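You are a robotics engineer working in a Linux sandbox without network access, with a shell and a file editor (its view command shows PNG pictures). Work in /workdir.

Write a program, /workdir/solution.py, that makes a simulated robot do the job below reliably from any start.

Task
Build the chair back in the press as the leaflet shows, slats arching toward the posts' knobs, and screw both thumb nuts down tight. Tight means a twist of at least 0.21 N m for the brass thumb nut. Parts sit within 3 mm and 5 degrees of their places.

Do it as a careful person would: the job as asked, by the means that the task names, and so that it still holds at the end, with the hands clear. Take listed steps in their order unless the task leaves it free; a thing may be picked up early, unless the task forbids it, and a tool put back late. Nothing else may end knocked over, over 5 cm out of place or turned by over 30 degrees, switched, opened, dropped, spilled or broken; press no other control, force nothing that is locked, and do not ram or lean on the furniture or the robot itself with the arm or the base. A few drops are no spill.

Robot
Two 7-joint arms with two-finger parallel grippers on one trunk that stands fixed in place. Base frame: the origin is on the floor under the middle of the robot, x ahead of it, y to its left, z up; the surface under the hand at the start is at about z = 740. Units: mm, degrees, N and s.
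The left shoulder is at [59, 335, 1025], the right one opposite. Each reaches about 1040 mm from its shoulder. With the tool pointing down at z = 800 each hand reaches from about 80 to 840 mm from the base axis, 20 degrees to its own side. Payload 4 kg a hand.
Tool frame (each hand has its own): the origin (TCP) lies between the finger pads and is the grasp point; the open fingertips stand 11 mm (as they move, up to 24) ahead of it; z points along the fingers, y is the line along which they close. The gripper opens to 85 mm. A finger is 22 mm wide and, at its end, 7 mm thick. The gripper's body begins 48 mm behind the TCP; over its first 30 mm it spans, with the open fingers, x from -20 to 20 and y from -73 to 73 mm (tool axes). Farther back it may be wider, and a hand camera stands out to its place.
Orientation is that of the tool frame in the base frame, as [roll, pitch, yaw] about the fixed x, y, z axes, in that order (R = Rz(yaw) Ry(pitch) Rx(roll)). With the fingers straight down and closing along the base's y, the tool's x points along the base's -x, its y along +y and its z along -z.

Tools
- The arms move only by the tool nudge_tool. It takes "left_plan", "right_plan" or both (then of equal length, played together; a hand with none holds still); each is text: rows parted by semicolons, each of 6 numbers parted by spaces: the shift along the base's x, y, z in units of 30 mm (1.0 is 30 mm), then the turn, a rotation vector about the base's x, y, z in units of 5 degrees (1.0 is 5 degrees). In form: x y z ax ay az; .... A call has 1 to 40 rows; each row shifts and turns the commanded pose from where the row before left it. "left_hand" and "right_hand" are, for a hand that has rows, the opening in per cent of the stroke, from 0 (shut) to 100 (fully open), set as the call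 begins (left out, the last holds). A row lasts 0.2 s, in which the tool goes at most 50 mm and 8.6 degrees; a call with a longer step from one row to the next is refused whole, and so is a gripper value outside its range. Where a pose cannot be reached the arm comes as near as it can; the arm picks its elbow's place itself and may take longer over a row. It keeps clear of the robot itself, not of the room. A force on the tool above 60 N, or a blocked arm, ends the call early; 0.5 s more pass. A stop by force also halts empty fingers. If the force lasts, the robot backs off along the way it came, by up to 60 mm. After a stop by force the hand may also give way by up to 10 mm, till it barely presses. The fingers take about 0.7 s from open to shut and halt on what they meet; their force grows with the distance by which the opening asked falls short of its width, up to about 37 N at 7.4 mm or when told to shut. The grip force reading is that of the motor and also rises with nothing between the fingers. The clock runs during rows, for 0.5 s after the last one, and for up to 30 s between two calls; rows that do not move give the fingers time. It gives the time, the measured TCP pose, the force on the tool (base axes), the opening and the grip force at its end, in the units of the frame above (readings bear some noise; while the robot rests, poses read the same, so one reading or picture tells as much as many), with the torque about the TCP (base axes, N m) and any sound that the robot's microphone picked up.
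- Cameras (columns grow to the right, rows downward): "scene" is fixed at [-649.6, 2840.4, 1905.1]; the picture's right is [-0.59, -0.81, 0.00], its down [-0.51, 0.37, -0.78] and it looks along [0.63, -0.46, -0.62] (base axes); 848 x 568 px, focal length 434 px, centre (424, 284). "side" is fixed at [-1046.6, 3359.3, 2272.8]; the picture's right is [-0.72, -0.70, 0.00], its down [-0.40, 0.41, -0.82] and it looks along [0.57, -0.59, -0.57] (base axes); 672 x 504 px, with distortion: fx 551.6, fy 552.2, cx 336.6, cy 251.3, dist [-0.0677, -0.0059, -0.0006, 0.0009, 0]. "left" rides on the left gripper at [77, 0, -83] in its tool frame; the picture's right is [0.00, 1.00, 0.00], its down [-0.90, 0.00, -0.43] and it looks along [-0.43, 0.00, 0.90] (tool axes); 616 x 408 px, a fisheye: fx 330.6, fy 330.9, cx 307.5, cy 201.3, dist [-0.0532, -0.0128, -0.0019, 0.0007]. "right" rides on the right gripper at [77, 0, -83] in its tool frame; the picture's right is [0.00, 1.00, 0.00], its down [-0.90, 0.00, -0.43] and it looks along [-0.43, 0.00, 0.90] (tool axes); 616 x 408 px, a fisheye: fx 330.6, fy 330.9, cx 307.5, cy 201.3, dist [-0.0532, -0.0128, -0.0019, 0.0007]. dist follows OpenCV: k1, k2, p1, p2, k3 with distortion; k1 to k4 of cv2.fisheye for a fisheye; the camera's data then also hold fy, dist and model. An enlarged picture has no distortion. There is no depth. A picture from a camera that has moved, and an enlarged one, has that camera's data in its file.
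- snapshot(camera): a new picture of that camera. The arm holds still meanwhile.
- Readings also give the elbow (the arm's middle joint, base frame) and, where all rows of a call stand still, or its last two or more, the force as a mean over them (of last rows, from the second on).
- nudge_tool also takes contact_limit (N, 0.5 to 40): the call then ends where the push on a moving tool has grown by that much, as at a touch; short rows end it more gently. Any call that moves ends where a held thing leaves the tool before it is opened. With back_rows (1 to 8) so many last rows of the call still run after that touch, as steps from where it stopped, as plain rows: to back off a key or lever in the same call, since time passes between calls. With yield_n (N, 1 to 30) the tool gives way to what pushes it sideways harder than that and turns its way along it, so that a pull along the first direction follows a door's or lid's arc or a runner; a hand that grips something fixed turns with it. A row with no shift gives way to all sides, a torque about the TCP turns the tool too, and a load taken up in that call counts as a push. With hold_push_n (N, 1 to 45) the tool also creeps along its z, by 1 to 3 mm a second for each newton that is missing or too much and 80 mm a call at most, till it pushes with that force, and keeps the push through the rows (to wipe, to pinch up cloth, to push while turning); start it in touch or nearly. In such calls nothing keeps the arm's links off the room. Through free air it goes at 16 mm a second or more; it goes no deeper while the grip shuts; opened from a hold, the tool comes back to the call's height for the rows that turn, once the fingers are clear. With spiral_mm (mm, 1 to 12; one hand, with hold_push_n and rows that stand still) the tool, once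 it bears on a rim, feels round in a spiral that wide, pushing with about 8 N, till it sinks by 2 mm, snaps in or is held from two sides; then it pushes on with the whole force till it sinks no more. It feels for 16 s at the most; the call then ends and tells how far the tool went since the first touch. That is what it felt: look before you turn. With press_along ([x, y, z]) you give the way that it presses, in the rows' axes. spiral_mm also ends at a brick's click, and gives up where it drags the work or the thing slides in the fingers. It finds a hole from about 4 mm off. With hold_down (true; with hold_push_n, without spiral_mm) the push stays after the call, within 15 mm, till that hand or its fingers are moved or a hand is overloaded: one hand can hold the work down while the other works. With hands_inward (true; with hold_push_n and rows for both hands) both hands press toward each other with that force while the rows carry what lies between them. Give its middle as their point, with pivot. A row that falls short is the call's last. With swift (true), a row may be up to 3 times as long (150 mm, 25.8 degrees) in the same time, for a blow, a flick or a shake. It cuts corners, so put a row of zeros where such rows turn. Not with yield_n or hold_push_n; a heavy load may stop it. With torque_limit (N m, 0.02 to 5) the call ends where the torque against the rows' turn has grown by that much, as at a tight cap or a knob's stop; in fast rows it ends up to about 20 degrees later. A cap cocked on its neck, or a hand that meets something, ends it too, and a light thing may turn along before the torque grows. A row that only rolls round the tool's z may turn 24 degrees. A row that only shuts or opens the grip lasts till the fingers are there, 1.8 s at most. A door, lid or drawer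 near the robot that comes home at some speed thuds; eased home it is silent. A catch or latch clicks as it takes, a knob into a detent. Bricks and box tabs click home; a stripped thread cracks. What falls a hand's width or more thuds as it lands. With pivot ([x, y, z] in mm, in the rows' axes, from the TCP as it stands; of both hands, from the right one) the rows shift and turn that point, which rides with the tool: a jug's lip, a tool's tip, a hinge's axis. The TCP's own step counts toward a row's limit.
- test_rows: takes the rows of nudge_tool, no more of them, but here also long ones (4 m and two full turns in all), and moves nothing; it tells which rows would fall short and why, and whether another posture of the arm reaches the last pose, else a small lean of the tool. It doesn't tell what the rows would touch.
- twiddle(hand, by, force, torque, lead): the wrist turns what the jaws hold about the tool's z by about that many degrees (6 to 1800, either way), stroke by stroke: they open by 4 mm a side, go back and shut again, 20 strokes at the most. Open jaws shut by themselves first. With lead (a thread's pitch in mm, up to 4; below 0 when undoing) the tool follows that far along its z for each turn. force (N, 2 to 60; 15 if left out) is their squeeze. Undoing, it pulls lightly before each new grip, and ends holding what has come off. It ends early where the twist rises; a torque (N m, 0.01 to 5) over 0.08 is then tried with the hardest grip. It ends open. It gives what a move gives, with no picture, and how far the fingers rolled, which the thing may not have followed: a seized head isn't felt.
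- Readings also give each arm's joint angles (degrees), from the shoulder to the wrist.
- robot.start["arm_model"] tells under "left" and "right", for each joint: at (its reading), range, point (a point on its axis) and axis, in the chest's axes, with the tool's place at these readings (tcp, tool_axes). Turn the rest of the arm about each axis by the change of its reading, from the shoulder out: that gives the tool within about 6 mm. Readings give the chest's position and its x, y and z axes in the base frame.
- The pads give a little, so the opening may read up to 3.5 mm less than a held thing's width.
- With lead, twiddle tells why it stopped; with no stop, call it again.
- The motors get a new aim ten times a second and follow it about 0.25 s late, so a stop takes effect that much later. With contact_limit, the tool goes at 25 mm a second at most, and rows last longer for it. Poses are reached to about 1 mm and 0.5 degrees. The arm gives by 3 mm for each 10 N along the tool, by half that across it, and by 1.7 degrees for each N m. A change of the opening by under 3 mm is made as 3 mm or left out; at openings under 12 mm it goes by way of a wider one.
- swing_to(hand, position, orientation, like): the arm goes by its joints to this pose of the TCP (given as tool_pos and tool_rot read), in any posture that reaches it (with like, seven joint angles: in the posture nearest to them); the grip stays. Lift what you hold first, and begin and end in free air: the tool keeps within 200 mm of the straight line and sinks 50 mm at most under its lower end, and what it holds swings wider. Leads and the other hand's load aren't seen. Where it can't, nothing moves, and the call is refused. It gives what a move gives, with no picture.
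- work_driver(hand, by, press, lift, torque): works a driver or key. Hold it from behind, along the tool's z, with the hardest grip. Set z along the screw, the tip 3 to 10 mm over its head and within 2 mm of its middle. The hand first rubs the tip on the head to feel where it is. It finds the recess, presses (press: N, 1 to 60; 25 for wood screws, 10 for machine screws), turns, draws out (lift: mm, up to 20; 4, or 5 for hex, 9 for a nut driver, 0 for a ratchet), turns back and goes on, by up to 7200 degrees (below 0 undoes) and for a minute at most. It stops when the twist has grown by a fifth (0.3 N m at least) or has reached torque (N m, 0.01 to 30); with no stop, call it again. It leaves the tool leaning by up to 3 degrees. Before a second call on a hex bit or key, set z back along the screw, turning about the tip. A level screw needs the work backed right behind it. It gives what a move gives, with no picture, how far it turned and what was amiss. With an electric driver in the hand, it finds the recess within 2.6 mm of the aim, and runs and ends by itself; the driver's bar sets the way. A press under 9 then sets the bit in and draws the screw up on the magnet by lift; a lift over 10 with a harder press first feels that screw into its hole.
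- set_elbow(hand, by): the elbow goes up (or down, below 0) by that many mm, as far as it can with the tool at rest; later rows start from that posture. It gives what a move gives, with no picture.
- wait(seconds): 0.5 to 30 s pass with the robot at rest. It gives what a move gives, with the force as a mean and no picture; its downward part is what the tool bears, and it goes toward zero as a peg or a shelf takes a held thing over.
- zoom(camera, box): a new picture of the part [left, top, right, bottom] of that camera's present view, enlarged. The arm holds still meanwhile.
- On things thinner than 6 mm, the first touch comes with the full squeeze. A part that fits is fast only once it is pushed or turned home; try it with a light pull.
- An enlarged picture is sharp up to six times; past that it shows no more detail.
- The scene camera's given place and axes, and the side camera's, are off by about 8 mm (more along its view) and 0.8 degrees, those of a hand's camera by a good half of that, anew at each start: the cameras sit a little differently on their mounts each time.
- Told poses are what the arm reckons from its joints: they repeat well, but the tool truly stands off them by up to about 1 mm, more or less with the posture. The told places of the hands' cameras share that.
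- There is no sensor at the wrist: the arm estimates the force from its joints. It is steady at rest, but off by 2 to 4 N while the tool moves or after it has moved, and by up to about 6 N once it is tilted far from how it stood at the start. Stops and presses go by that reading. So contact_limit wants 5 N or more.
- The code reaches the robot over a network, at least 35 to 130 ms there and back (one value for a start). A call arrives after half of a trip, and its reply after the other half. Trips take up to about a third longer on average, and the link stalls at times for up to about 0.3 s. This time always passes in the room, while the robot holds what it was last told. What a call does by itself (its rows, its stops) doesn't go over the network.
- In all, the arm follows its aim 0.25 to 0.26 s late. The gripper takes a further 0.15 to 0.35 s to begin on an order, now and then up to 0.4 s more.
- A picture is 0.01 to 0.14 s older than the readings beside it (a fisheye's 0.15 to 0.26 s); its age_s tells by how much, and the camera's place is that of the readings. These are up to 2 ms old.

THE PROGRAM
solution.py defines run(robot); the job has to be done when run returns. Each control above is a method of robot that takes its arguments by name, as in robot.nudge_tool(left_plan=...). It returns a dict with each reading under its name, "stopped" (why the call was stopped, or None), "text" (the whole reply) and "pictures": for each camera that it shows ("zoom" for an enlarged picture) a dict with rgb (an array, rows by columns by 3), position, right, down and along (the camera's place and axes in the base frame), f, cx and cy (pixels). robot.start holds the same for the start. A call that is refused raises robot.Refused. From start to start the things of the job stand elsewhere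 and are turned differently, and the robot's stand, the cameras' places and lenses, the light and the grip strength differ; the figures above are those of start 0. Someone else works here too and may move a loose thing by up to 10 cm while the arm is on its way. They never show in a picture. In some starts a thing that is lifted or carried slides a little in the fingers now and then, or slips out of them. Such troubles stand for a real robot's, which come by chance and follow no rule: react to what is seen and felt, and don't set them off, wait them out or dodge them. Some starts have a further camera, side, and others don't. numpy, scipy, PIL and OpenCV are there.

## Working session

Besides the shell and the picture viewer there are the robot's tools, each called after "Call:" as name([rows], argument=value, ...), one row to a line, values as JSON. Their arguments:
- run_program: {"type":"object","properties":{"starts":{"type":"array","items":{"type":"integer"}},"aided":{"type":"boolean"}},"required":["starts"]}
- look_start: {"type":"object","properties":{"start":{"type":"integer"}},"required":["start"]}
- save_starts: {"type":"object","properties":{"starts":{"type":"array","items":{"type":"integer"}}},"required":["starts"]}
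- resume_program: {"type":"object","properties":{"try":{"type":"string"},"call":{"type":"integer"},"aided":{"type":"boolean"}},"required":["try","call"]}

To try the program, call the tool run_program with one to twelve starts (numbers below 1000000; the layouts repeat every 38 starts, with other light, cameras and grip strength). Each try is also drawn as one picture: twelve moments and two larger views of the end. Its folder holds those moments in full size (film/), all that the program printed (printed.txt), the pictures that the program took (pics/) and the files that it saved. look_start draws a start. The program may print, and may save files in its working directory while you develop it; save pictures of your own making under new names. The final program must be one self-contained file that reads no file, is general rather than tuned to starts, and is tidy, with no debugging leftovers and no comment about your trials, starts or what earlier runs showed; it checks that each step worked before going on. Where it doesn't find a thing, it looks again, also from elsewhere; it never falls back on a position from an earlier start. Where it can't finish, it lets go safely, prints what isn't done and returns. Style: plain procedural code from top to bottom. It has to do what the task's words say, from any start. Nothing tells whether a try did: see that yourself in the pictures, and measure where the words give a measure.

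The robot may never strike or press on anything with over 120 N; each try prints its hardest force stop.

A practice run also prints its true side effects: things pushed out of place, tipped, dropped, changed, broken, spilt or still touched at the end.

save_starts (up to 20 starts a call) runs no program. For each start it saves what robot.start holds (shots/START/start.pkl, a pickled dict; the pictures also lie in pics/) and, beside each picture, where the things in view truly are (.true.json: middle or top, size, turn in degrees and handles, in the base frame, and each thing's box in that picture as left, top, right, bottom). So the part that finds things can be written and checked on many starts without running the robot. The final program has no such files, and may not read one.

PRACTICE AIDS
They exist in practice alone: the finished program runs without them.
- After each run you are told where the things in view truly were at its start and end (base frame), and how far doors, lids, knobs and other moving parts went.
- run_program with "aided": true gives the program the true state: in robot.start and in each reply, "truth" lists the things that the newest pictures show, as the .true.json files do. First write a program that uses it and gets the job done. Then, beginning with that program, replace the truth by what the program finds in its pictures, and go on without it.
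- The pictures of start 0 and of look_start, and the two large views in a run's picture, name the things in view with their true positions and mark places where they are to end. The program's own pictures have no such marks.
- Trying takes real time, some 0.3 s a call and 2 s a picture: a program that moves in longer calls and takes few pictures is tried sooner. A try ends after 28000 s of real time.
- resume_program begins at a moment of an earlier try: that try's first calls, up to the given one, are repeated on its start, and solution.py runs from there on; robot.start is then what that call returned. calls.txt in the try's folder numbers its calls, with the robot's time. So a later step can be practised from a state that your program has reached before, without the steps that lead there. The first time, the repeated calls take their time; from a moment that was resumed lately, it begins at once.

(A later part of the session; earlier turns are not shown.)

```bash
cd /workdir && cat src/c_fit.py src/d_look.py src/e_parts.py
```

```text
# ---------------------------------------------------------------- fitting shapes to pictures

MOUNT_ERROR = {"left": np.zeros(6), "right": np.zeros(6)}


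def camera_of(shot, error=None):
    """The true pose of the camera that took a picture: x to the right, y down, z along its view."""
    error = MOUNT_ERROR[shot["hand"]] if error is None else error
    return shot["told"] @ frame(error[:3], error[3:])


def project(shot, points, error=None):
    local = apply(inv(camera_of(shot, error)), points)
    if shot.get("model") != "fisheye":
        return local[..., :2] / np.maximum(local[..., 2:], 1.0) * shot["f"] + (shot["cx"], shot["cy"])
    radius = np.maximum(np.hypot(local[..., 0], local[..., 1]), 1e-9)
    angle = np.minimum(np.arctan2(radius, local[..., 2]), 1.5)
    bent = angle * np.polyval(np.r_[shot["dist"][::-1], 1.0], angle ** 2)
    return local[..., :2] * (bent / radius)[..., None] * (shot["f"], shot["fy"]) + (shot["cx"], shot["cy"])


def in_picture(shot, points):
    pixels, ahead = project(shot, points), unit(apply(inv(camera_of(shot)), points))[..., 2]
    return ((pixels > 3) & (pixels < np.array(shot["size"]) - 4)).all(axis=-1) & (ahead > 0.55)


def hidden(points, eye, things):
    """Which of the points cannot be seen from the eye for the things (shape, pose) in between."""
    out = np.zeros(len(points), bool)
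    starts = points + 3.0 * unit(eye - points)
    for part, pose in things:
        back = inv(pose)
        start, end = apply(back, starts), apply(back, eye)
        for planes in part["planes"]:
            near = start @ planes[:, :3].T + planes[:, 3] + 0.05
            far = end @ planes[:, :3].T + planes[:, 3] + 0.05
            cross = near / np.where(np.abs(near - far) < 1e-9, 1e-9, near - far)
            enter = np.where(near > 0, np.where(far > 0, 2.0, cross), 0.0).max(axis=1)
            leave = np.where((near <= 0) & (far > 0), cross, 1.0).min(axis=1)
            out |= enter < leave
    return out


def behind(points, eye, balls):
    """Which of the points lie behind any of the balls (x, y, z, radius), seen from the eye."""
    ahead = unit(points - eye) @ (balls[:, :3] - eye).T
    passed = ((balls[:, :3] - eye) ** 2).sum(axis=1) - ahead ** 2 < balls[:, 3] ** 2
    return (passed & (ahead > 0) & (ahead < np.linalg.norm(points - eye, axis=1)[:, None])).any(axis=1)


def visible_edges(part, pose, shot, others):
    """Indices of the part's edge samples that should show in the picture, and how plainly each should."""
    eye = camera_of(shot)[:3, 3]
    view = unit(apply(inv(pose), eye) - part["points"])
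    one, two = (view * part["one"]).sum(axis=1), (view * part["two"]).sum(axis=1)
    outline = (one > 0) != (two > 0)
    crease = part["sharp"] & (np.minimum(one, two) > 0.12)
    index = np.flatnonzero((outline | crease) & (np.abs((view * part["along"]).sum(axis=1)) < 0.995))
    points = apply(pose, part["points"][index])
    clear = in_picture(shot, points) & ~behind(points, eye, shot["arms"])
    index = index[clear][~hidden(points[clear], eye, [(part, pose)] + list(others))]
    return index, np.select([outline[index], one[index] == two[index]], [1.0, 0.5], 0.15)


def edge_profiles(part, pose, shot, others, reach):
    """How much the picture looks like an edge at offsets (mm) across each visible edge sample."""
    index, plain = visible_edges(part, pose, shot, others)
    if len(index) < 3:
        return None
    points = apply(pose, part["points"][index])
    pixels = project(shot, points)
    along = unit(project(shot, points + 0.3 * part["along"][index] @ pose[:3, :3].T) - pixels)
    across = along[:, ::-1] * (1, -1)
    ray = points - camera_of(shot)[:3, 3]
    aside = unit(np.cross(ray, part["along"][index] @ pose[:3, :3].T))
    scale = np.abs(((project(shot, points + aside) - pixels) * across).sum(axis=1))
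    pitch = max(0.7 / np.median(scale), reach / 60)
    offsets = np.arange(-np.ceil(reach / pitch) - 4, np.ceil(reach / pitch) + 5) * pitch
    line = pixels[:, None] + across[:, None] * (offsets[None] * scale[:, None])[..., None]
    colour = 0.0
    for slide in (-1.2, -0.6, 0.0, 0.6, 1.2):
        spot = (line + along[:, None] * np.maximum(1.0, 0.5 * scale)[:, None, None] * slide).astype(np.float32)
        colour = colour + cv2.remap(shot["tone"], spot[..., 0], spot[..., 1], cv2.INTER_LINEAR,
                                    borderMode=cv2.BORDER_REPLICATE) / 5
    slope = np.linalg.norm(gaussian_filter1d(colour, 1.2, axis=1, order=1), axis=2)
    peak = (slope[:, 1:-1] > slope[:, :-2]) & (slope[:, 1:-1] >= slope[:, 2:])
    rows, columns = np.nonzero(peak)
    before, here, after = (slope[rows, columns + k] for k in range(3))
    where = offsets[columns + 1] + pitch * 0.5 * (before - after) / (before - 2 * here + after)
    strength = here ** 2 / (here ** 2 + 0.03 ** 2)
    keep = strength > 0.05
    return {"shot": shot, "local": part["points"][index], "pixels": pixels, "across": across / scale[:, None],
            "rows": rows[keep], "where": where[keep], "strength": strength[keep], "pitch": pitch, "plain": plain}


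def offsets_of(profile, pose, error=None):
    """How far (mm) each sample would move across its edge with the part at this pose."""
    moved = project(profile["shot"], apply(pose, profile["local"]), error) - profile["pixels"]
    return (moved * profile["across"]).sum(axis=1)


def pull_of(profile, offsets, width):
    """For each sample, the way to the best edge near its offset and how much that edge counts."""
    away = profile["where"] - offsets[profile["rows"]]
    weight = profile["strength"] * np.exp(-0.5 * (away / max(width, 0.8 * profile["pitch"])) ** 2)
    order = np.argsort(weight)
    way, best = np.zeros(len(offsets)), np.zeros(len(offsets))
    way[profile["rows"][order]], best[profile["rows"][order]] = away[order], weight[order]
    return way, best


def scan(profiles, slopes, steps, width):
    """The edge support at each of many small steps of the pose."""
    support = np.zeros(len(steps))
    for profile, slope in zip(profiles, slopes):
        cell = max(width, profile["pitch"]) / 2
        half = int(np.abs(profile["where"]).max(initial=1.0) / cell) + 6
        table = np.zeros((len(slope), 2 * half + 1), np.float32)
        for k in range(-4, 5):
            column = np.round(profile["where"] / cell).astype(int) + k
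            value = profile["strength"] * np.exp(-0.125 * (column - profile["where"] / cell) ** 2)
            np.maximum.at(table, (profile["rows"], column + half), value)
        some = np.arange(0, len(slope), 1 + len(slope) // 400)
        column = np.clip(np.round(slope[some] @ steps.T / cell).astype(int) + half, 0, 2 * half)
        support += table[some[:, None], column].sum(axis=0) * len(slope) / len(some)
    return support


def fit(part, pose, shots, free, others=(), scanned=3):
    """Fit a part's pose to pictures; gives the pose, how sure it is (0 to 1) and the evidence in all.

    `free` holds the ways in which the pose may be off: rows of shift and turn in base axes, each
    as long as the largest error expected. The first `scanned` of them are searched through. The
    first two are shifts, and it is sure only if the edges that fix either of them were found."""
    free = np.array(free, float)
    total = np.zeros(len(free))
    for width in (None, 0.6, 0.35, 0.2):
        reach = 2.5
        if width is None:
            corners = part["points"]
            spans = np.array([np.linalg.norm(apply(nudged(pose, way), corners) - apply(pose, corners), axis=1).max()
                              for way in free[:scanned]])
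            reach = max(reach, size(spans))
        profiles = [p for p in (edge_profiles(part, pose, shot, others, reach) for shot in shots) if p]
        if not profiles:
            return pose, 0.0, -np.inf
        slopes = [np.array([offsets_of(p, nudged(pose, 0.01 * way)) * 100 for way in free]).T for p in profiles]
        step = np.zeros(len(free))
        if width is None:
            width = max(0.5, float(spans.prod() / 1200) ** (1 / scanned))
            axes = [np.linspace(-1, 1, 2 * int(np.ceil(span / width)) + 1) for span in spans]
            steps = np.zeros((int(np.prod([len(a) for a in axes])), len(free)))
            steps[:, :scanned] = np.array(np.meshgrid(*axes)).reshape(scanned, -1).T
            support = scan(profiles, slopes, steps, width)
            step = steps[np.argmax(support * (1 - 0.03 * (steps ** 2).sum(axis=1)))]
        for _ in range(6):
            pulls = [pull_of(p, slope @ step, width) for p, slope in zip(profiles, slopes)]
            way, weight = np.hstack([w for w, _ in pulls]), np.hstack([w for _, w in pulls])
            slope = np.vstack(slopes)
            step = step + np.linalg.solve(slope.T @ (slope * weight[:, None]) + 2 * np.eye(len(free)),
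                                          slope.T @ (way * weight) - 2 * (total + step))
        pose, total = nudged(pose, step @ free), total + step
    found = np.hstack([pull_of(p, slope @ step, 0.5)[1] for p, slope in zip(profiles, slopes)])
    plain = np.hstack([p["plain"] for p in profiles])
    fixing = np.vstack(slopes)[:, :2] / np.linalg.norm(free[:2, :3], axis=1) * np.sqrt(plain)[:, None]
    shares = np.linalg.solve(fixing.T @ fixing + 2 * np.eye(2), fixing.T @ (fixing * found[:, None]) + np.eye(2))
    return pose, float(np.linalg.eigvals(shares).real.min()), float((found - 0.35) @ plain)
# ---------------------------------------------------------------- taking pictures

LENS = {}      # for each hand, its camera's data and that camera's pose in the tool's frame


def arms_in_view(hand, pose):
    """Balls that cover what a hand's camera may see of the robot with the tool at the pose."""
    balls = hand_balls(opening(hand))
    balls = balls[(balls[:, 2] > -95) & (balls[:, 0] < 50)]
    other = OTHER[hand]
    centres, radii = arm_balls(other, joints(other), opening(other), NOTHING)
    return np.vstack([np.c_[apply(pose, balls[:, :3]), balls[:, 3]], np.c_[centres[0], radii]])


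def as_shot(picture, hand):
    told = shift(*picture["position"])
    told[:3, :3] = Rotation.from_matrix(np.array([picture["right"], picture["down"], picture["along"]]).T).as_matrix()
    tone = np.log(cv2.GaussianBlur(picture["rgb"].astype(np.float32), (0, 0), 0.6) + 25.0)
    return dict(picture, hand=hand, told=told, tone=tone, size=tone.shape[1::-1], tool=tool(hand),
                arms=arms_in_view(hand, tool(hand)))


def planned_shot(hand, pose=None):
    """Without its pixels, the picture that a hand's camera would take with the tool here or at the pose."""
    pose = tool(hand) if pose is None else pose
    return dict(LENS[hand], told=pose @ LENS[hand]["mount"], arms=arms_in_view(hand, pose))


def snapshot(hand):
    return as_shot(call("snapshot", camera=hand)["pictures"][hand], hand)


def enlarge(hand, points, margin=8.0):
    """Enlarged pictures of those of the points that are in view, with a margin (mm) round them."""
    whole = planned_shot(hand)
    points = points[in_picture(whole, points)]
    if not len(points):
        return []
    pixels = project(whole, points)
    spans, middle = np.ptp(pixels, axis=0), (pixels.min(axis=0) + pixels.max(axis=0)) / 2
    if spans.max() > 300:
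        side = (pixels > middle)[:, np.argmax(spans)]
        return enlarge(hand, points[side], margin) + enlarge(hand, points[~side], margin)
    nearest = np.linalg.norm(points - whole["told"][:3, 3], axis=1).min()
    half = np.clip(spans.max() / 2 + margin * whole["f"] / nearest, 45, min(whole["size"]) / 2 - 2)
    middle = np.clip(middle, half, np.array(whole["size"]) - 1 - half)
    reply = call("zoom", camera=hand, box=[int(v) for v in np.r_[middle - half, middle + half]])
    return [as_shot(reply["pictures"]["zoom"], hand)]


def in_sight(hand, part, pose, others, tool_pose=None):
    """The points of a part's edges that a hand's camera sees with the tool here or at the given pose."""
    return apply(pose, part["points"][visible_edges(part, pose, planned_shot(hand, tool_pose), others)[0]])


def view_cost(hand, poses, points, toward, distance):
    """How poorly tool poses show the points, seen from about that distance on the side `toward`."""
    cameras = poses @ LENS[hand]["mount"]
    local = np.einsum("nji,nkj->nki", cameras[:, :3, :3], points[None] - cameras[:, None, :3, 3])
    radius = np.maximum(np.hypot(local[..., 0], local[..., 1]), 1e-6)
    off = np.degrees(np.arctan2(radius, local[..., 2])) / radius
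    side, down = np.abs(local[..., 0] * off), local[..., 1] * off
    fingers = np.minimum(down - 3, np.maximum(side - 11, down - 26))
    outside = np.maximum(np.maximum(side - 44, -down - 28), np.maximum(fingers, 0)).max(axis=1)
    away = cameras[:, :3, 3] - points.mean(axis=0)
    angle = np.degrees(np.arccos(np.clip(unit(away) @ unit(toward), -1, 1)))
    return outside + 20 * np.maximum(0, poses[:, 2, 2] + 0.25) + (angle / 16) ** 2 + (np.log(np.linalg.norm(away, axis=1) / distance) / 0.28) ** 2


def viewpoint(hand, points, toward, distance, blocks, others):
    """The best posture for looking at the points, clear of the other arm in the given postures, or None."""
    here, (low, high) = joints(hand), limits(hand)
    usual = CHANCE.normal((0, 25, 0, 95, 0, 55, 0), (50, 25, 40, 30, 50, 35, 90), (2500, 7))
    angles = np.vstack([here, CHANCE.normal(here, 25, (1500, 7)), usual])
    for spread in (16, 11, 8, 5, 3, 0):
        angles = np.clip(angles, low + 2, high - 2)
        cost = view_cost(hand, chain(hand, angles)[2], points, toward, distance)
        cost += np.abs(angles - here).max(axis=1) / 60 + (np.abs(angles - here).max(axis=1) > 0.5) * 0.4
        order = np.argsort(cost)[:250]
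        angles, cost = angles[order], cost[order]
        cost += np.maximum(0, 30 - room(hand, angles, 85, NOTHING, blocks, [])) / 2
        cost += np.maximum(0, 45 - apart(hand, angles, 85, NOTHING, others)) / 3
        cost += np.maximum(0, 1 - slack(hand, angles) / 20) ** 2
        best = angles[np.argsort(cost)[:30]]
        angles = np.vstack([best, CHANCE.normal(np.repeat(best, 40, axis=0), spread)])
    return best[0] if room(hand, best[0], 85, NOTHING, blocks, others)[0] > 15 else None
# ---------------------------------------------------------------- the parts, each in its own frame

TABLE = 740.0
RUNG_HOLES, SLAT_SLOTS = (-167.0, -107.0, -47.0), (18.3, 78.3, 138.3)      # along a post, from its middle
CRADLES, RODS, ROD_TOP = (-115.0, 130.0), (-240.0, 240.0), 248.0            # on the press, from its middle


def block(x0, x1, y0, y1, z0, z1):
    return shift((x0 + x1) / 2, (y0 + y1) / 2, (z0 + z1) / 2), np.array([x1 - x0, y1 - y0, z1 - z0]) / 2


def holds(point, headings, width, pitches, depths, cost=0.0, liked=15):
    """Grasps (tool pose, width, cost) round a point, which the fingertips pass by one of the depths."""
    return [(aim(point, heading, pitch) @ shift(x=5 * np.sin(np.radians(pitch)), z=depth - fingertip(width)), width,
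             cost + ((pitch - liked) / 45) ** 2 + (depths[0] - depth) / 8)
            for heading in headings for pitch in pitches for depth in depths]


def part(solids, marks, grasps, turns=(0,), flips=(0,), spacing=1.5):
    """A part's shape with the blocks and balls that cover it, its grasps and the turns that leave it alike."""
    out = shape(solids, marks, spacing)
    out["blocks"] = [block(*np.c_[points.min(axis=0), points.max(axis=0)].ravel()) for points in solids]
    low, high = np.vstack(solids).min(axis=0), np.vstack(solids).max(axis=0)
    cells = np.ceil((high - low) / max(min(high - low), 14) - 0.2).clip(1).astype(int)
    out["balls"] = np.array([[*(low + (np.array(cell) + 0.5) * (high - low) / cells), size((high - low) / cells) / 2.3]
                             for cell in np.ndindex(*cells)])
    out["grasps"], out["alike"] = grasps, np.array([turn(z=z) @ turn(x=x) for z in turns for x in flips])
    return out


def make_press():
    solids = [box(-39.5, 39.5, -269.5, 269.5, 0, 19.6)]
    for y in CRADLES:
        solids.append(box(-25, 25, y - 13.8, y + 13.8, 19.6, 28))
        solids += [np.array([[side * x, y + end, z] for end in (-13.8, 13.8)
                             for x, z in ((14.35, 28), (25, 28), (25, 55), (17.35, 55), (14.35, 52))]) for side in (1, -1)]
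    for y, side in ((-214.3, -1), (200.8, 1)):
        solids.append(np.array([[x, y + side * out, z] for x in (-15, 15)
                                for out, z in ((0, 19.6), (14, 19.6), (14, 50), (3.4, 50), (0, 46.6))]))
    solids += [lathe([(4, 26), (4, ROD_TOP - 1.2), (2.8, ROD_TOP)], 0, y) for y in RODS]
    return part(solids, (), [], spacing=2.0)


def make_post():
    body = np.array([[x + way * inset, a * y, b * z] for x, way in ((-207, 1), (173, -1))
                     for inset, y, z in ((0, 14, 9), (3.5, 9, 14)) for a in (1, -1) for b in (1, -1)])
    knob = lathe([(6.2, 177.3), (11, 184.6), (11.5, 191.5), (8, 200.5), (3, 206.5)])[:, ::-1]
    marks = [ring(r, z, x) for x in RUNG_HOLES for r, z in ((5, 12.4), (6.6, 14))]
    marks += [rectangle(13.1 + out, 3.1 + out, 12.4 + out, x) for x in SLAT_SLOTS for out in (0, 1.6)]
    grasps = [(side @ pose, width, cost) for side in (np.eye(4), turn(x=180)) for x in (-12, -50, 25)
              for pose, width, cost in holds((x, 0, 0), (0, 180), 28, range(-30, 71, 10), (11, 7), abs(x + 12) / 30)]
    return part([body, knob], marks, grasps, spacing=2.0)


def make_rung():
    half = [(4.0, 69), (4.75, 68.2), (4.76, 55), (5.7, 35), (6.35, 15)]
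    grasps = holds((0, 0, 55), (0,), 10.5, range(-55, 66, 10), (12, 5), liked=5)
    return part([lathe(half + [(6.5, 0)] + [(r, -z) for r, z in half])], (), grasps, range(0, 360, 15), (0, 180))


def make_slat():
    body = np.array([[x, y, 53 * z] for z in np.linspace(-1, 1, 13) for y in (-3, 3)
                     for x in (-12.5, 12.5 + 12.6 * np.cos(z * np.pi / 2))])
    tenons = [np.vstack([rectangle(12.4, 3, 53 * end), rectangle(12.4, 3, 68.2 * end), rectangle(11.6, 2.2, 69 * end)])
              for end in (1, -1)]
    grasps = holds((0, 0, 54), (0, 180), 6, range(-30, 61, 10), (12,), liked=5)
    grasps += holds((0, 0, 62), (90, -90), 25, range(-55, 66, 10), (6, 4), cost=1.0)
    return part([body] + tenons, (), grasps, flips=(0, 180))


def make_saddle():
    solids = [box(-14, 14, -25, 25, 0, 12), box(-14, 14, 14.5, 25, -12, 0), box(-14, 14, -25, -14.5, -12, 0)]
    grasps = holds((0, 0, 2), (0,), 50, range(-20, 61, 10), (10, 6))
    grasps += holds((0, 0, 9), (90,), 28, range(-20, 61, 10), (6, 3), cost=0.5)
    return part(solids, (), grasps, (0, 180))


def make_bar():
    grasps = [grasp for x in (0, -40, 40)
              for grasp in holds((x, 0, 0), (0,), 30, range(-30, 71, 10), (7, 4, 1), abs(x) / 25)]
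    return part([box(-260, 260, -15, 15, -10, 10)], [ring(5, 10, x) for x in RODS], grasps, (0, 180), (0, 180), 2.0)


def make_washer():
    grasps = holds((0, 0, 0), (0,), 24, range(0, 66, 10), (5,), liked=35)
    return part([lathe([(12, -1.5), (12, 1.5)])], [ring(4.5, 1.5)], grasps, range(0, 360, 15), (0, 180), 1.0)


def make_nut():
    grasps = holds((0, 0, 1), (15,), 31, range(0, 66, 10), (6, 3), liked=25)
    return part([lathe([(16, -7.5), (16, 7.5)], sides=12)], [ring(4.3, 7.5)], grasps, range(0, 360, 30), spacing=1.0)


def make_fingers():
    """The outlines that a hand's camera sees on the wide open fingers, in the tool's frame."""
    lines = [np.array([[x, 42.75, z] for x, z in ((-11, -26.3), (11, -26.3), (11, 9.2), (9, 11.2), (-9, 11.2), (-11, 9.2))]),
             np.array([[11, y, z] for y, z in ((44.3, -26.3), (49.4, -26.3), (49.4, 8), (44.3, 8))]),
             np.array([[x, y, -26.3] for x, y in ((11, 42.75), (-11, 42.75), (-11, 44.3), (11, 44.3))])]
    return shape([], lines + [line[::-1] * (1, -1, 1) for line in lines], 1.5)


PARTS = {"fingers": make_fingers(), "press": make_press(), "post": make_post(), "rung": make_rung(), "slat": make_slat(),
         "saddle": make_saddle(), "bar": make_bar(), "washer": make_washer(), "nut": make_nut(),
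         "rack": part([np.vstack([box(-62.5, 62.5, -80, 80, 0, 20), rectangle(60.5, 78, 22)])], (), [], spacing=2.0),
         "rest": part([box(-60, 60, -30, 30, 0, 3), box(-41, -29, -22, 22, 3, 15), box(29, 41, -22, 22, 3, 15)],
                      (), [], (0, 180))}
```

```bash
cd /workdir && cat src/f_find.py src/g_plan.py
```

```text
# ---------------------------------------------------------------- spotting things on the table

CELL = 2.5
PALE, RUDDY = np.float32([1.6, 0, -1]), np.float32([3, -2.4, -0.6])      # mixes of tones in which things stand out
OUTLINES = {      # half sizes, the heights of the lower and the upper rim, the mix, the step in yaw
    "press": (39.5, 269.5, (0, 19.6), RUDDY, 1.0), "rack": (62.5, 80, (0, 22), RUDDY, 4.0),
    "bar": (260, 15, (0, 20), PALE, 1.0), "post": (190, 14, (4, 24), PALE, 1.25),
    "rest": (60, 30, (0, 3), PALE, 5.0), "saddle": (14, 25, (4, 24), RUDDY, 10.0),
    "nut": (15.8, 15.8, (0, 15), PALE, 180.0)}


def covered(shot, grid, solids):
    """Which cells of a level grid lie behind any of the solids (point sets)."""
    eye, mask = camera_of(shot)[:3, 3], np.zeros(grid.shape[:2], np.uint8)
    for points in solids:
        drop = eye[2] - points[:, 2:]
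        if drop.max() > 5:
            cast = eye + (points - eye) * (eye[2] - grid[0, 0, 2]) / np.maximum(drop, 5)
            cells = np.clip((cast - grid[0, 0])[:, 1::-1] / CELL, -20000, 20000).round().astype(np.int32)
            cv2.fillConvexPoly(mask, cv2.convexHull(cells), 1)
    return mask > 0


def rim_maps(kind, shots, low, high, known):
    """For 24 directions, how much each place looks like the rim of a thing whose side faces that way."""
    heights, mix = OUTLINES[kind][2:4]
    xs, ys = (np.arange(a, b, CELL) for a, b in zip(low, high))
    level = np.stack(np.meshgrid(xs, ys, [TABLE], indexing="ij"), axis=-1)[:, :, 0]
    ways = ring(1, 0)[:, :2].astype(np.float32)
    total, weight = np.full((24, len(xs), len(ys)), 0.03, np.float32), np.full((24, len(xs), len(ys)), 0.1, np.float32)
    solids = [apply(pose, points) for part, pose in known for points in part["solids"]]
    corners = unit([p for p in itertools.product((-1, 0, 1), repeat=3) if any(p)])
    for shot in shots:
        toward = (camera_of(shot)[:3, 3] - level).astype(np.float32)
        sharpness = np.minimum(1, 2e-3 * shot["f"] ** 2 * toward[..., 2] * 450 / np.linalg.norm(toward, axis=2) ** 3)
        views = []
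        for grid in (level + (0, 0, z) for z in heights):
            pixels = project(shot, grid).astype(np.float32)
            view = cv2.remap(shot["tone"] @ mix, pixels[..., 0], pixels[..., 1], cv2.INTER_LINEAR)
            slope = np.stack(np.gradient(cv2.GaussianBlur(view, (0, 0), 0.8)), axis=-1)
            blind = covered(shot, grid, solids + [ball[:3] + (ball[3] + 2) * corners for ball in shot["arms"]])
            views.append((slope, (slope ** 2).sum(axis=2), sharpness * (in_picture(shot, grid) & ~blind)))
        for k, way in enumerate(ways):
            facing = toward[..., :2] @ way > 0
            for (slope, steep, seen), side in zip(views, (facing, ~facing)):
                fall = np.maximum(0, -(slope @ way)) ** 2
                total[k] += seen * side * fall / (3 * steep - 2 * fall + 0.035 ** 2)
                weight[k] += seen * side
    return total / weight


def spot(kind, shots, low, high, known, count):
    """The likeliest places (score, pose) of a thing of this kind on the table between two corners."""
    half_x, half_y, _, _, step = OUTLINES[kind]
    maps = rim_maps(kind, shots, low, high, known)
    if kind == "nut":
        sides = [[(half_x * p[:2], 15 * (6 * side + k)) for k, p in enumerate(ring(1, 0)[6 * side:6 * side + 6])]
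                 for side in range(4)]
    else:
        corners = rectangle(half_x, half_y, 0)[:, :2]
        sides = [[(a + (b - a) * share, 90 * side) for share in np.linspace(0.2 / n ** 0.5, 1 - 0.2 / n ** 0.5, n)]
                 for side, (a, b) in enumerate(zip(np.roll(corners, 1, axis=0), corners))
                 for n in [int(np.clip(size(b - a) / 10, 4, 16))]]
    pad, (rows, columns) = int(np.hypot(half_x, half_y) / CELL) + 2, maps.shape[1:]
    maps = np.pad(maps, ((0, 0), (pad, pad), (pad, pad)), constant_values=0.1)
    best, yaws = np.zeros((2, rows, columns), np.float32)
    for yaw in np.arange(-90, 90, step):
        spin, score = turn(z=yaw)[:2, :2], 1.0
        for side in sides:
            total = np.zeros((rows, columns), np.float32)
            for point, facing in side:
                row, column = np.round(spin @ point / CELL).astype(int) + pad
                total += maps[round((facing + yaw) / 15) % 24, row:row + rows, column:column + columns]
            score = score * (total / len(side) + 0.05) ** (len(side) ** 0.5 / sum(len(s) ** 0.5 for s in sides))
        yaws[score > best], best = yaw, np.maximum(best, score)
    places = []
    for _ in range(count):
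        row, column = np.unravel_index(np.argmax(best), best.shape)
        places.append((float(best[row, column]),
                       shift(low[0] + row * CELL, low[1] + column * CELL, TABLE) @ turn(z=yaws[row, column])))
        cv2.circle(best, (int(column), int(row)), 10, 0.0, -1)
    return places
# ---------------------------------------------------------------- choosing a grasp

THINGS = {}      # name -> pose of each thing whose place is known; a name begins with the thing's kind
BACK_OFF, LIFT = 70.0, 50.0


def kind_of(name):
    return name.split()[0]


def part_of(name):
    return PARTS[kind_of(name)]


def things_but(*names):
    return [(part_of(name), pose) for name, pose in THINGS.items() if name not in names]


def blocks_but(*names):
    """What the arms must keep clear of: the room round the press, and all known things but the named ones."""
    press = THINGS["press"]
    fixed = [block(-345, 600, -600, 1500, -120, 1.2), block(-1500, 1500, -700, -486, -700, 1500),
             block(105, 330, -360, 200, 0, 280), block(330, 500, -700, 1500, 0, 1500),
             block(-330, 330, 545, 1300, 0, 330)]
    if "rack" not in THINGS:
        fixed.append(block(-400, 200, -500, 600, 0, 160))
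    out = [(press @ pose, half) for pose, half in fixed] + [block(-260, -110, -90, 90, 0, 2200)]
    return out + [(place @ pose, half) for thing, place in things_but(*names) for pose, half in thing["blocks"]]


def hand_room(poses, width, blocks):
    balls = hand_balls(width)
    return room_for(carried(poses, balls), balls[:, 3], blocks)


def pick_path(pose, lift=LIFT):
    return [pose @ shift(z=-BACK_OFF), pose, shift(z=lift) @ pose]


def place_path(pose, drop):
    return [shift(z=drop) @ pose, pose, pose @ shift(z=-BACK_OFF)]


def rough_costs(hand, name, poses, height, width, blocks, part_pose):
    """For tool poses at a part, a quick cost (infinite where the hand won't fit) and the opening to come with."""
    cost, wide = np.full(len(poses), np.inf), np.zeros(len(poses))
    reach = np.array([stretch(hand, p) for p in (poses, shift(z=height) @ poses, poses @ shift(z=-BACK_OFF))])
    index = np.flatnonzero((reach.min(axis=0) > 262) & (reach.max(axis=0) < 729) & (poses[:, 2, 2] < -0.2))
    if len(index):
        index = index[hand_room(poses[index], width, blocks) > 0]
    own = [(part_pose @ pose, half) for pose, half in part_of(name)["blocks"]]
    for extra in (6, 10, 16):
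        if not len(index):
            break
        ways = [poses[index] @ shift(z=-back) for back in (0, 12, 25, 45)]
        spare = np.min([hand_room(way, width + extra, blocks) for way in ways], axis=0)
        index = index[(spare > 0) & (hand_room(poses[index], width + extra, own) > -1)]
        cost[index], wide[index] = (16 - extra) / 5, width + extra
    across = np.maximum(0, poses[:, 1, 3] * -SIDE[hand] - 60) / 200
    return cost + across + np.maximum(0, reach.max(axis=0) - 660) / 25 + np.maximum(0, 340 - reach.min(axis=0)) / 40, wide


def facing(hand, poses):
    """A small cost for tool poses whose camera is not on the side away from the shoulder."""
    away = unit((poses[:, :3, 3] - chain(hand, np.zeros(7))[0][0, 1]) * (1, 1, 0))
    return 0.5 * (1 - (unit(poses[:, :3, 0] * (1, 1, 0)) * away).sum(axis=1))


def choose_grasp(name, goal, drop):
    """The best way to take a thing from where it is and to lower it by `drop` to its goal, or None."""
    thing, blocks, options = part_of(name), blocks_but(name), []
    for hand in HANDS:
        for grasp, width, cost in thing["grasps"]:
            picks, places = THINGS[name] @ thing["alike"] @ grasp, goal @ thing["alike"] @ grasp
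            pick_cost, pick_wide = rough_costs(hand, name, picks, LIFT, width, blocks, THINGS[name])
            if not np.isfinite(pick_cost.min()):
                continue
            place_cost, place_wide = rough_costs(hand, name, places, drop, width, blocks, goal)
            if np.isfinite(place_cost.min()):
                options.append((cost + pick_cost.min() + place_cost.min(), cost, hand, grasp, width,
                                (picks, pick_cost, pick_wide, pick_path, LIFT),
                                (places, place_cost, place_wide, place_path, drop)))
    best = {"cost": np.inf}
    for count, (rough, cost, hand, grasp, width, *ends) in enumerate(sorted(options, key=lambda option: option[0])):
        if rough + 1.0 > best["cost"] or (count > 12 and "hand" in best):
            break
        chosen = []
        for poses, costs, wides, path, height in ends:
            order = [k for k in np.argsort(costs + facing(hand, poses))[:5] if np.isfinite(costs[k])]
            tried = [(costs[k] + best_track(hand, path(poses[k], height), wides[k], blocks)[0], k) for k in order]
            extra, k = min(tried)
            cost += extra
            chosen += [poses[k], wides[k]]
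        if cost < best["cost"]:
            pick, pick_width, place, place_width = chosen
            best = {"cost": cost, "name": name, "hand": hand, "width": width, "held": inv(grasp), "pick": pick,
                    "pick width": pick_width, "goal": place @ inv(grasp), "place width": place_width}
    return best if "hand" in best else None


# ---------------------------------------------------------------- bringing the hands into place


def look_at(hand, points, toward, distance, others=()):
    """Bring a free hand's camera to bear on the points, out of the other arm's way; tells whether it got there."""
    blocks = blocks_but()
    goal = viewpoint(hand, points, np.array(toward, float), distance, blocks, [joints(OTHER[hand]), *others])
    if goal is None or not travel(hand, goal, blocks):
        return False
    if opening(hand) < 80:
        grip(hand, 85)
    return True


def stand_back(hand, others=(), distance=420):
    side = SIDE[hand]
    return look_at(hand, apply(THINGS["press"], [(-150, 300 * side, 0)]), (-0.5, 0.25 * side, 1), distance, others)


def go(hand, path, width, name):
    """Bring a hand to where a path begins, in a posture from which it can follow it; the other arm makes way."""
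    track = best_track(hand, path, width, blocks_but(name))[1]
    if track is None:
        raise Trouble(f"cannot reach there for the {kind_of(name)}")
    for attempt in range(4):
        in_the_way = apart(hand, track, width, LOAD[hand], [joints(OTHER[hand])]).min() < 25
        if attempt or in_the_way:
            passed = np.linspace(joints(hand), track[0], 6)[1:-1] if attempt != 2 else []
            stand_back(OTHER[hand], [*passed, *track[::2]], 420 + 40 * attempt)
        if apart(hand, track, width, LOAD[hand], [joints(OTHER[hand])]).min() > 5 and travel(hand, track[0], blocks_but()):
            return track
    raise Trouble(f"found no free way for the {kind_of(name)}")
```

```bash
cd /workdir && cat src/h_survey.py src/i_carry.py
```

```text
# ---------------------------------------------------------------- the survey

WAYS = np.eye(6)
SURE = 0.45      # how sure a fit must be to count
BENCH = (280, -600), (950, 560)
VIEWS = [("left", (-280, 40, 200, 480), (-0.35, -0.1, 1)), ("right", (-300, -40, -260, 260), (-0.1, -0.1, 1)),
         ("right", (-330, 110, -470, -170), (-0.25, 0.25, 1)), ("right", (-40, 150, -450, 0), (-0.2, 0, 1)),
         ("left", (-330, -40, -150, 400), (0, 0.3, 1)), ("left", (-100, 150, 0, 500), (-0.3, 0, 1))]
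RIDERS = {f"{kind} {k}": ("rack", shift(x, 55 * (k - 1), 78)) for kind, x in (("rung", -32.8), ("slat", 32.8)) for k in range(3)}
RIDERS.update({f"washer {k}": ("rest", shift(70 * k - 35, 0, 16.5)) for k in range(2)})      # what stands on what
NAMES = ["rack", "bar", "post 0", "post 1", "rest", "saddle 0", "saddle 1", "nut 0", "nut 1", *RIDERS]
LYING = {      # how a thing may lie within its outline
    "rack": [turn(z=0), turn(z=180)], "bar": [shift(z=10)], "rest": [turn(z=0)], "saddle": [shift(z=12)], "nut": [shift(z=7.5)],
    "post": [turn(z=z) @ shift(17, 0, 14) @ turn(x=180) for z in (0, 180)]}


def on_table(spread, angle):
    """The ways in which a thing that stands on something level may be off."""
    return WAYS[[0, 1, 5]] * np.array([[spread], [spread], [angle]])


def across_view(shot, point, spread):
    """The two shifts that a picture shows well."""
    ray = unit(point - camera_of(shot)[:3, 3])
    aside = unit(np.cross(ray, camera_of(shot)[:3, 1]))
    return np.c_[[aside, np.cross(ray, aside)], np.zeros((2, 3))] * spread


def centre_camera(hand, shots, spread):
    """Find where a camera sits on its mount from pictures of its own open fingers."""
    axes = (shots[0]["tool"] @ LENS[hand]["mount"])[:3, :3].T
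    bare = [dict(shot, arms=shot["arms"][:0]) for shot in shots]
    pose = fit(PARTS["fingers"], shots[0]["tool"], bare, np.c_[axes, np.zeros((3, 3))] * np.array(spread)[:, None])[0]
    MOUNT_ERROR[hand][:3] += axes @ (shots[0]["tool"] - pose)[:3, 3]


def calibrate(finger_shots, press_shots):
    """Fit the press's place and both cameras' mounts together; each picture may be off a little by itself."""
    press = THINGS["press"]
    slips = [fit(PARTS["press"], press, [shot], across_view(shot, press[:3, 3], 9), scanned=2)[0] - press
             for shot in press_shots]
    state = np.r_[MOUNT_ERROR["right"], MOUNT_ERROR["left"], np.zeros(3), np.array(slips)[:, :3, 3].ravel()]
    spread = np.r_[np.tile([6, 6, 6, 0.5, 0.5, 0.5], 2), 30, 30, 5, np.full(3 * len(slips), 0.4)]
    for width in (1.5, 1.0, 0.7, 0.5, 0.4, 0.3):
        normal, pull = np.diag(1 / spread ** 2), -state / spread ** 2
        for k, shot in enumerate(press_shots + finger_shots):
            mount = 6 * HANDS.index(shot["hand"])
            if k < len(slips):
                thing, pose = PARTS["press"], nudged(press, state[12:15] @ on_table(1, 1) + state[15 + 3 * k:][:3] @ WAYS[:3])
                ways = zip([12, 13, 14, *range(15 + 3 * k, 18 + 3 * k)], WAYS[[0, 1, 5, 0, 1, 2]])
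            else:
                thing, pose, ways, shot = PARTS["fingers"], shot["tool"], [], dict(shot, arms=shot["arms"][:0])
            profile = edge_profiles(thing, pose, shot, (), 4.0)
            if profile:
                slope = np.zeros((len(profile["local"]), len(state)))
                for column, way in ways:
                    slope[:, column] = offsets_of(profile, nudged(pose, 0.01 * way)) * 100
                for column, way in enumerate(WAYS, mount):
                    slope[:, column] = offsets_of(profile, pose, MOUNT_ERROR[shot["hand"]] + 0.01 * way) * 100
                way, weight = pull_of(profile, np.zeros(len(slope)), width * (1 if k < len(slips) else 0.4))
                normal, pull = normal + slope.T @ (slope * weight[:, None]), pull + slope.T @ (way * weight)
        state = state + np.linalg.solve(normal, pull)
        MOUNT_ERROR.update(right=state[:6], left=state[6:12])
    THINGS["press"] = nudged(press, state[12:15] @ on_table(1, 1))


def find_press():
    """Find the press, and learn from it and from the fingers how the cameras truly sit."""
    wide, fingers = [], []
    for hand in HANDS:
        shot = as_shot(NOW["robot"].start["pictures"][hand], hand)
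        AIM[hand], LENS[hand] = tool(hand), dict(shot, mount=inv(tool(hand)) @ shot["told"])
        centre_camera(hand, [shot], (9, 9, 14))
        points = PARTS["fingers"]["points"]
        close = [zoomed for side in (1, -1) for zoomed in enlarge(hand, apply(tool(hand), points[points[:, 1] * side > 0]), 4)]
        centre_camera(hand, close, (2.5, 2.5, 4))
        wide, fingers = wide + [shot], fingers + close
    THINGS["press"] = spot("press", wide, *BENCH, [], 1)[0][1]
    for _ in range(4):
        guess, close = THINGS["press"], []
        for hand, toward in itertools.product(HANDS, ((-0.5, 0.6, 1), (-0.3, -0.1, 1))):
            half = apply(guess, box(-40, 40, -60 * SIDE[hand], 270 * SIDE[hand], 0, 30))
            if look_at(hand, half, np.multiply(toward, (1, SIDE[hand], 1)), 360):
                wide.append(snapshot(hand))
                close += enlarge(hand, half)
        score, THINGS["press"] = spot("press", wide, *BENCH, [], 1)[0]
        if close and score > 0.55 and size(gap(guess, THINGS["press"])[:3]) < 25:
            return calibrate(fingers, close)
        wide = wide[-4:]
    raise Trouble("did not find the press")


def loaded(name):
    """A thing's shape together with the parts that still ride on it."""
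    riders = [(part_of(rider), pose) for rider, (carrier, pose) in RIDERS.items() if carrier == name]
    return joined([(part_of(name), np.eye(4))] + riders)


def riders_of(name):
    return [rider for rider, (carrier, _) in RIDERS.items() if carrier == name]


def note(name, pose):
    THINGS[name] = pose
    THINGS.update({rider: pose @ RIDERS[rider][1] for rider in riders_of(name)})


def forget(name):
    for each in [name] + riders_of(name):
        THINGS.pop(each, None)


def vacant(place):
    """Whether a place lies on the bench and is not taken by anything known."""
    x, y, _ = apply(inv(THINGS["press"]), place[:3, 3])
    taken = [(at @ pose, half) for thing, at in things_but() for pose, half in thing["blocks"]]
    return -345 < x < 260 and y > -490 and room_for(place[None, None, :3, 3], np.zeros(1), taken)[0] > 8


def dark_holes(pose, shots):
    """How many of a post's six holes show darker than the wood on either side of them."""
    points = apply(pose, [[(x + step, 0, 13.5) for step in (0, -22, 22)] for x in RUNG_HOLES + SLAT_SLOTS])
    dark = np.zeros(len(points), bool)
    for shot in shots:
        seen = in_picture(shot, points).all(axis=1)
        columns, rows = project(shot, points[seen]).round().astype(int).transpose(2, 0, 1)
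        tone = shot["tone"][rows, columns].mean(axis=2)
        dark[seen] |= tone[:, 0] < tone[:, 1:].min(axis=1) - 0.3
    return dark.sum()


def recognise(hand, name, place):
    """The pose of a thing whose outline seems to lie at a place, if a closer look bears that out."""
    thing, whole = loaded(name), planned_shot(hand)
    points = np.vstack([apply(place @ way, thing["points"][::7]) for way in LYING[kind_of(name)]])
    if (in_picture(whole, points) & ~behind(points, camera_of(whole)[:3, 3], whole["arms"])).mean() < 0.9:
        return None
    shots, ways = enlarge(hand, points), on_table(6, min(15, 1.5 * OUTLINES[kind_of(name)][4]))
    fits = [fit(thing, place @ way, shots, ways, things_but()) for way in LYING[kind_of(name)]]
    if kind_of(name) == "post":
        fits = [(pose @ turn(x=180), sure, evidence + 100) if dark_holes(pose @ turn(x=180), shots) > 3 else (pose, sure, evidence)
                for pose, sure, evidence in fits]
    pose, sure, _ = max(fits, key=lambda result: result[2])
    return pose if sure > SURE else None


def search(near=None):
    """Find all things whose places are not known, from one viewpoint after another, first round a given place."""
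    views = [(hand, apply(THINGS["press"], box(*area, 0, 0)), toward, 480) for hand, area, toward in VIEWS] * 3
    if near is not None:
        hand = "left" if near[1] > 0 else "right"
        views.insert(0, (hand, box(-110, 110, -110, 110, 0, 0) + (*near[:2], TABLE), (-0.2, 0, 1), 400))
    shots = []
    for count, (hand, points, toward, distance) in enumerate(views):
        missing = [name for name in NAMES if name not in THINGS and name not in RIDERS]
        if not missing:
            return
        if count > len(VIEWS):
            toward = toward + CHANCE.normal(0, 0.35, 3) * (1, 1, 0)
            stand_back(OTHER[hand], distance=520)
        if not look_at(hand, points, toward, distance):
            continue
        shots = shots[-2:] + [snapshot(hand)]
        low, high = points.min(axis=0)[:2] - 200, points.max(axis=0)[:2] + 200
        for kind in dict.fromkeys(kind_of(name) for name in missing):
            wanted = [name for name in missing if kind_of(name) == kind]
            if kind not in OUTLINES:
                raise Trouble("DEV no outline")
            if kind in ("rest", "saddle", "nut") and count < len(VIEWS) and not {"bar", "post 0", "post 1"} <= set(THINGS):
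                break
            for score, place in spot(kind, shots, low, high, things_but(), len(wanted) + 1):
                pose = recognise(hand, wanted[0], place) if wanted and score > 0.4 and vacant(place) else None
                if pose is not None:
                    note(wanted.pop(0), pose)
    if any(name not in THINGS for name in NAMES):
        raise Trouble("did not find: " + ", ".join(kind_of(name) for name in NAMES if name not in THINGS))
# ---------------------------------------------------------------- taking a part and putting it in its place

BUILT = []      # the names of the parts that are in their places
HELD = {}       # the plan for the part that is in a hand
PEEK = 25.0     # how far above the start of its last descent a part is held while it is measured
FITTING = {     # the last descent; the kinds of things that it is lined up by, within what radius; its fall when let go
    "post": (33, ("press", "post", "rung", "slat"), 150, 0), "rung": (22, ("post",), 45, 0), "slat": (22, ("post",), 45, 0),
    "saddle": (18, ("post", "rung", "slat"), 70, 0), "bar": (48, ("press",), 260, 0),
    "washer": (18, ("press",), 18, 10.5), "nut": (18, ("press",), 18, 0)}


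def span_of(name):
    """How far a part reaches from its middle."""
    return np.linalg.norm(part_of(name)["points"], axis=1).max()


def far_end(name, pose, hand):
    """The end of a long part that this hand's camera should watch: the lower one, or that on its side."""
    points = apply(pose, part_of(name)["points"])
    return points[np.argmax(0.2 * SIDE[hand] * points[:, 1] - points[:, 2])]


def watch(hand, point, toward, others):
    return look_at(hand, point + box(-40, 40, -60, 60, -30, 50), np.multiply(toward, (1, SIDE[hand], 1)), 330, others)


def still_there(name, hands):
    """Measure a loose part's pose anew from close by; tells whether it was found where it was.

    Of two hands, the first one sees an end of the part and the second is about to take it."""
    for hand in hands:
        for each in [RIDERS[name][0], name] if name in RIDERS else [name]:
            thing, others = loaded(each), things_but(each, *riders_of(each))
            if each not in RIDERS:
                shots = enlarge(hand, in_sight(hand, thing, THINGS[each], others))
            spread = 1.5 if each in RIDERS else 6
            pose, sure, _ = fit(thing, THINGS[each], shots, on_table(spread, min(15, 50 * spread / span_of(each))), others)
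            if sure < SURE - 0.07:
                forget(each)
                RIDERS.pop(each, None)
                return False
            note(each, pose)
    return True


def take(kind, goal):
    """Pick up a loose part of a kind, in such a way that it can be brought to the goal."""
    plans = [choose_grasp(name, goal, FITTING[kind][0] + PEEK) for name in NAMES if kind_of(name) == kind and name not in BUILT]
    if not any(plans):
        raise Trouble(f"found no way to take a {kind} to its place")
    plan = min(filter(None, plans), key=lambda plan: plan["cost"])
    name, hand = plan["name"], plan["hand"]
    before, hands = THINGS[name], [hand]
    track = go(hand, pick_path(plan["pick"]), plan["pick width"], name)
    if span_of(name) > 100 and watch(OTHER[hand], far_end(name, before, OTHER[hand]), (0, 0.5, 1), track[::2]):
        hands.insert(0, OTHER[hand])
    grip(hand, plan["pick width"])
    if not still_there(name, hands):
        raise Lost(before[:3, 3], f"the {kind} is not where it was")
    pick = THINGS[name] @ inv(before) @ plan["pick"]
    move_exactly(hand, pick @ shift(z=-45), 50)
    blocked = move(hand, [AIM[hand] @ shift(z=45)], 25, contact_limit=10) and size(gap(tool(hand), pick)[:3]) > 2
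    if not blocked:
        grip(hand, 0)
    if blocked or not -4 < opening(hand) - plan["width"] < 2.5:
        grip(hand, plan["pick width"])
        move(hand, [AIM[hand] @ shift(z=-BACK_OFF)], 100)
        for each in NAMES:
            if each in THINGS and each not in BUILT and each not in RIDERS and size(gap(THINGS[each], before)[:3]) < 200:
                forget(each)
        raise Lost(before[:3, 3], f"could not get hold of the {kind}")
    balls = part_of(name)["balls"]
    LOAD[hand] = np.c_[apply(plan["held"], balls[:, :3]), balls[:, 3]]
    HELD.update(plan, pick=pick)
    RIDERS.pop(name, None)
    del THINGS[name]
    move(hand, [shift(z=LIFT) @ AIM[hand]], 80)


def keep_hold():
    if opening(HELD["hand"]) < HELD["width"] - 4.5:
        raise Trouble(f"the {kind_of(HELD['name'])} slipped out of the fingers")


def landmarks(kind, point):
    """The edges of what has been built, round a point, by which a part of this kind is lined up."""
    _, kinds, radius, _ = FITTING[kind]
    return joined([(part_of(name), shift(*-point) @ THINGS[name]) for name in ["press"] + BUILT if kind_of(name) in kinds], radius)


def peeks(hover, point):
    """Tool poses above the hover pose, those first from which the part in the hand hides least of its place."""
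    hand, name = HELD["hand"], HELD["name"]
    poses = np.array([shift(*step) @ hover for step in [PEEK * UP, *ring(32, PEEK, sides=8)]])
    marks, blocks = landmarks(kind_of(name), point), blocks_but()
    seen = np.array([len(in_sight(hand, marks, shift(*point), things_but() + [(part_of(name), pose @ HELD["held"])], pose))
                     for pose in poses], float)
    spare = np.minimum(room_for(carried(poses, LOAD[hand]), LOAD[hand][:, 3], blocks), hand_room(poses, opening(hand), blocks))
    seen[0] *= 1.2
    return [poses[k] for k in np.argsort(-seen) if spare[k] > min(10, spare[0] - 1)]


def bearings(hand, name, pose, point):
    """How far the things round a point stand off their places as a hand's camera sees them, and its pictures."""
    marks, others = landmarks(kind_of(name), point), things_but() + [(part_of(name), pose)]
    own = in_sight(hand, part_of(name), pose, things_but())
    shots = enlarge(hand, np.vstack([in_sight(hand, marks, shift(*point), others), own[np.linalg.norm(own - point, axis=1) < 190]]))
    found = fit(marks, shift(*point), shots, WAYS[[0, 1, 2, 5]] * np.array([[4], [4], [1], [0.5]]), others, scanned=2)[0]
    return found @ shift(*-point), shots


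def in_hand_ways(hand, pose, slide, angle):
    """The ways in which a held part may be off: it slides along the pads and turns between them."""
    x, y, z = tool(hand)[:3, :3].T
    turns = [np.r_[np.cross(np.radians(spin), pose[:3, 3] - tool(hand)[:3, 3]), spin] for spin in (angle * y, 0.6 * x, 0.6 * z)]
    return [np.r_[slide * x, 0, 0, 0], np.r_[slide * z, 0, 0, 0], *turns, np.r_[y, 0, 0, 0]]


def measure_hold(shots):
    """Fit the held part to the pictures, and note how it sits in the hand; gives its pose."""
    hand, name = HELD["hand"], HELD["name"]
    pose, fits = tool(hand) @ HELD["held"], []
    for slide in (4, 12):
        ways = in_hand_ways(hand, pose, slide, min(3 * slide, 100 * slide / span_of(name)))
        fits.append(fit(part_of(name), pose, shots, ways, things_but()))
        if fits[-1][1] > SURE + 0.1:
            break
    pose, sure, _ = max(fits, key=lambda result: result[2])
    if sure < SURE - 0.12:
        raise Trouble(f"cannot make out how the {kind_of(name)} sits in the hand")
    HELD["held"] = inv(tool(hand)) @ pose
    return pose


def pictures_of(name, pose, eyes):
    """Pictures of a part; `eyes` gives for each hand the point to look round and the correction of its camera."""
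    shots = []
    for hand, (point, correction) in eyes.items():
        points = in_sight(hand, part_of(name), inv(correction) @ pose, things_but(name))
        shots += [dict(shot, told=correction @ shot["told"])
                  for shot in enlarge(hand, points[np.linalg.norm(points - point, axis=1) < 190])]
    return shots


def sits(name, pose, goal, sideways):
    """Whether a part is down at its goal, upright, and no more than so far to the side."""
    step = gap(goal, pose)
    lean = size(step[3:5])
    across = np.ptp(apply(goal, part_of(name)["points"])[:, :2], axis=0)
    rise = abs(step[2]) + np.radians(np.abs(step[4:2:-1]) @ across / 2)
    return rise < 2.8 and size(step[:2]) < sideways and lean < 8


def put():
    """Bring the held part over its goal, line it up by what the cameras see, lower it and let go."""
    hand, other, name, goal = HELD["hand"], OTHER[HELD["hand"]], HELD["name"], HELD["goal"]
    descent, _, _, fall = FITTING[kind_of(name)]
    point = np.r_[goal[:2, 3], apply(goal, part_of(name)["points"])[:, 2].min()]
    for attempt in range(4):
        keep_hold()
        way = place_path(goal @ inv(HELD["held"]), descent)
        width, blocks = HELD["place width"], blocks_but()
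        peek = next((pose for pose in peeks(way[0], point) if np.isfinite(best_track(hand, [pose] + way, width, blocks)[0])), way[0])
        if attempt and can_follow(hand, [peek] + way, width, blocks):
            move(hand, [peek], 80, rest=1)
        else:
            track = go(hand, [peek] + way, width, name)
        keep_hold()
        end = far_end(name, goal, other)
        watched = span_of(name) > 50 and watch(other, end, (-0.7 - 0.4 * attempt, 0.7, 0.7), track[::2])
        offset, shots = bearings(hand, name, tool(hand) @ HELD["held"], point)
        eyes = {hand: (point, np.eye(4))}
        if watched:
            theirs, more = bearings(other, name, tool(hand) @ HELD["held"], end)
            eyes[other] = end, offset @ inv(theirs)
            shots += [dict(shot, told=eyes[other][1] @ shot["told"]) for shot in more]
        measure_hold(shots)
        move_exactly(hand, shift(z=descent) @ offset @ goal @ inv(HELD["held"]), span_of(name))
        move(hand, [shift(z=-descent - 2) @ AIM[hand]], 25, rest=1, contact_limit=8 + 5 * attempt)
        keep_hold()
        if sits(name, measure_hold(pictures_of(name, tool(hand) @ HELD["held"], eyes)), offset @ goal, 6):
            break
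        move(hand, [shift(z=(offset @ goal @ inv(HELD["held"]))[2, 3] + descent - AIM[hand][2, 3]) @ AIM[hand]], 50)
    else:
        raise Trouble(f"the {kind_of(name)} would not go into its place")
    let_go(width)
    goal = shift(z=-fall) @ goal
    ways = WAYS * np.array([[4], [4], [3]] + [[min(8, 200 / span_of(name))]] * 3)
    pose, sure, _ = fit(part_of(name), offset @ goal, pictures_of(name, offset @ goal, eyes), ways, things_but())
    if sure < SURE - 0.12:
        raise Lost(goal[:3, 3], f"the {kind_of(name)} did not stay in its place")
    THINGS[name] = inv(offset) @ pose
    if not sits(name, pose, offset @ goal, 4):
        raise Trouble(f"the {kind_of(name)} does not sit right")
    THINGS[name] = goal
    BUILT.append(name)


def let_go(width):
    hand = HELD["hand"]
    grip(hand, width)
    LOAD[hand] = NOTHING
    HELD.clear()
    move(hand, [AIM[hand] @ shift(z=-BACK_OFF)], 100, rest=1)


def put_back():
    """Set the held part down where it was taken from."""
    hand, name, pick = HELD["hand"], HELD["name"], HELD["pick"]
    if opening(hand) > HELD["width"] - 4.5:
        move(hand, [shift(z=LIFT) @ AIM[hand]], 80)
        go(hand, place_path(pick, LIFT), HELD["pick width"], name)
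        move(hand, [shift(z=-2) @ pick], 25, contact_limit=8)
    let_go(HELD["pick width"])


def install(kind, goal):
    """Put a part of a kind at its goal; after a mishap, look for the parts anew and try again."""
    near = None
    for attempt in range(5):
        try:
            search(near)
            take(kind, shift(z=FITTING[kind][3]) @ goal)
            return put()
        except Trouble as trouble:
            near = trouble.args[0] if isinstance(trouble, Lost) else tool(HELD.get("hand", "right"))[:3, 3]
            if HELD:
                put_back()
            if attempt == 4:
                raise
```

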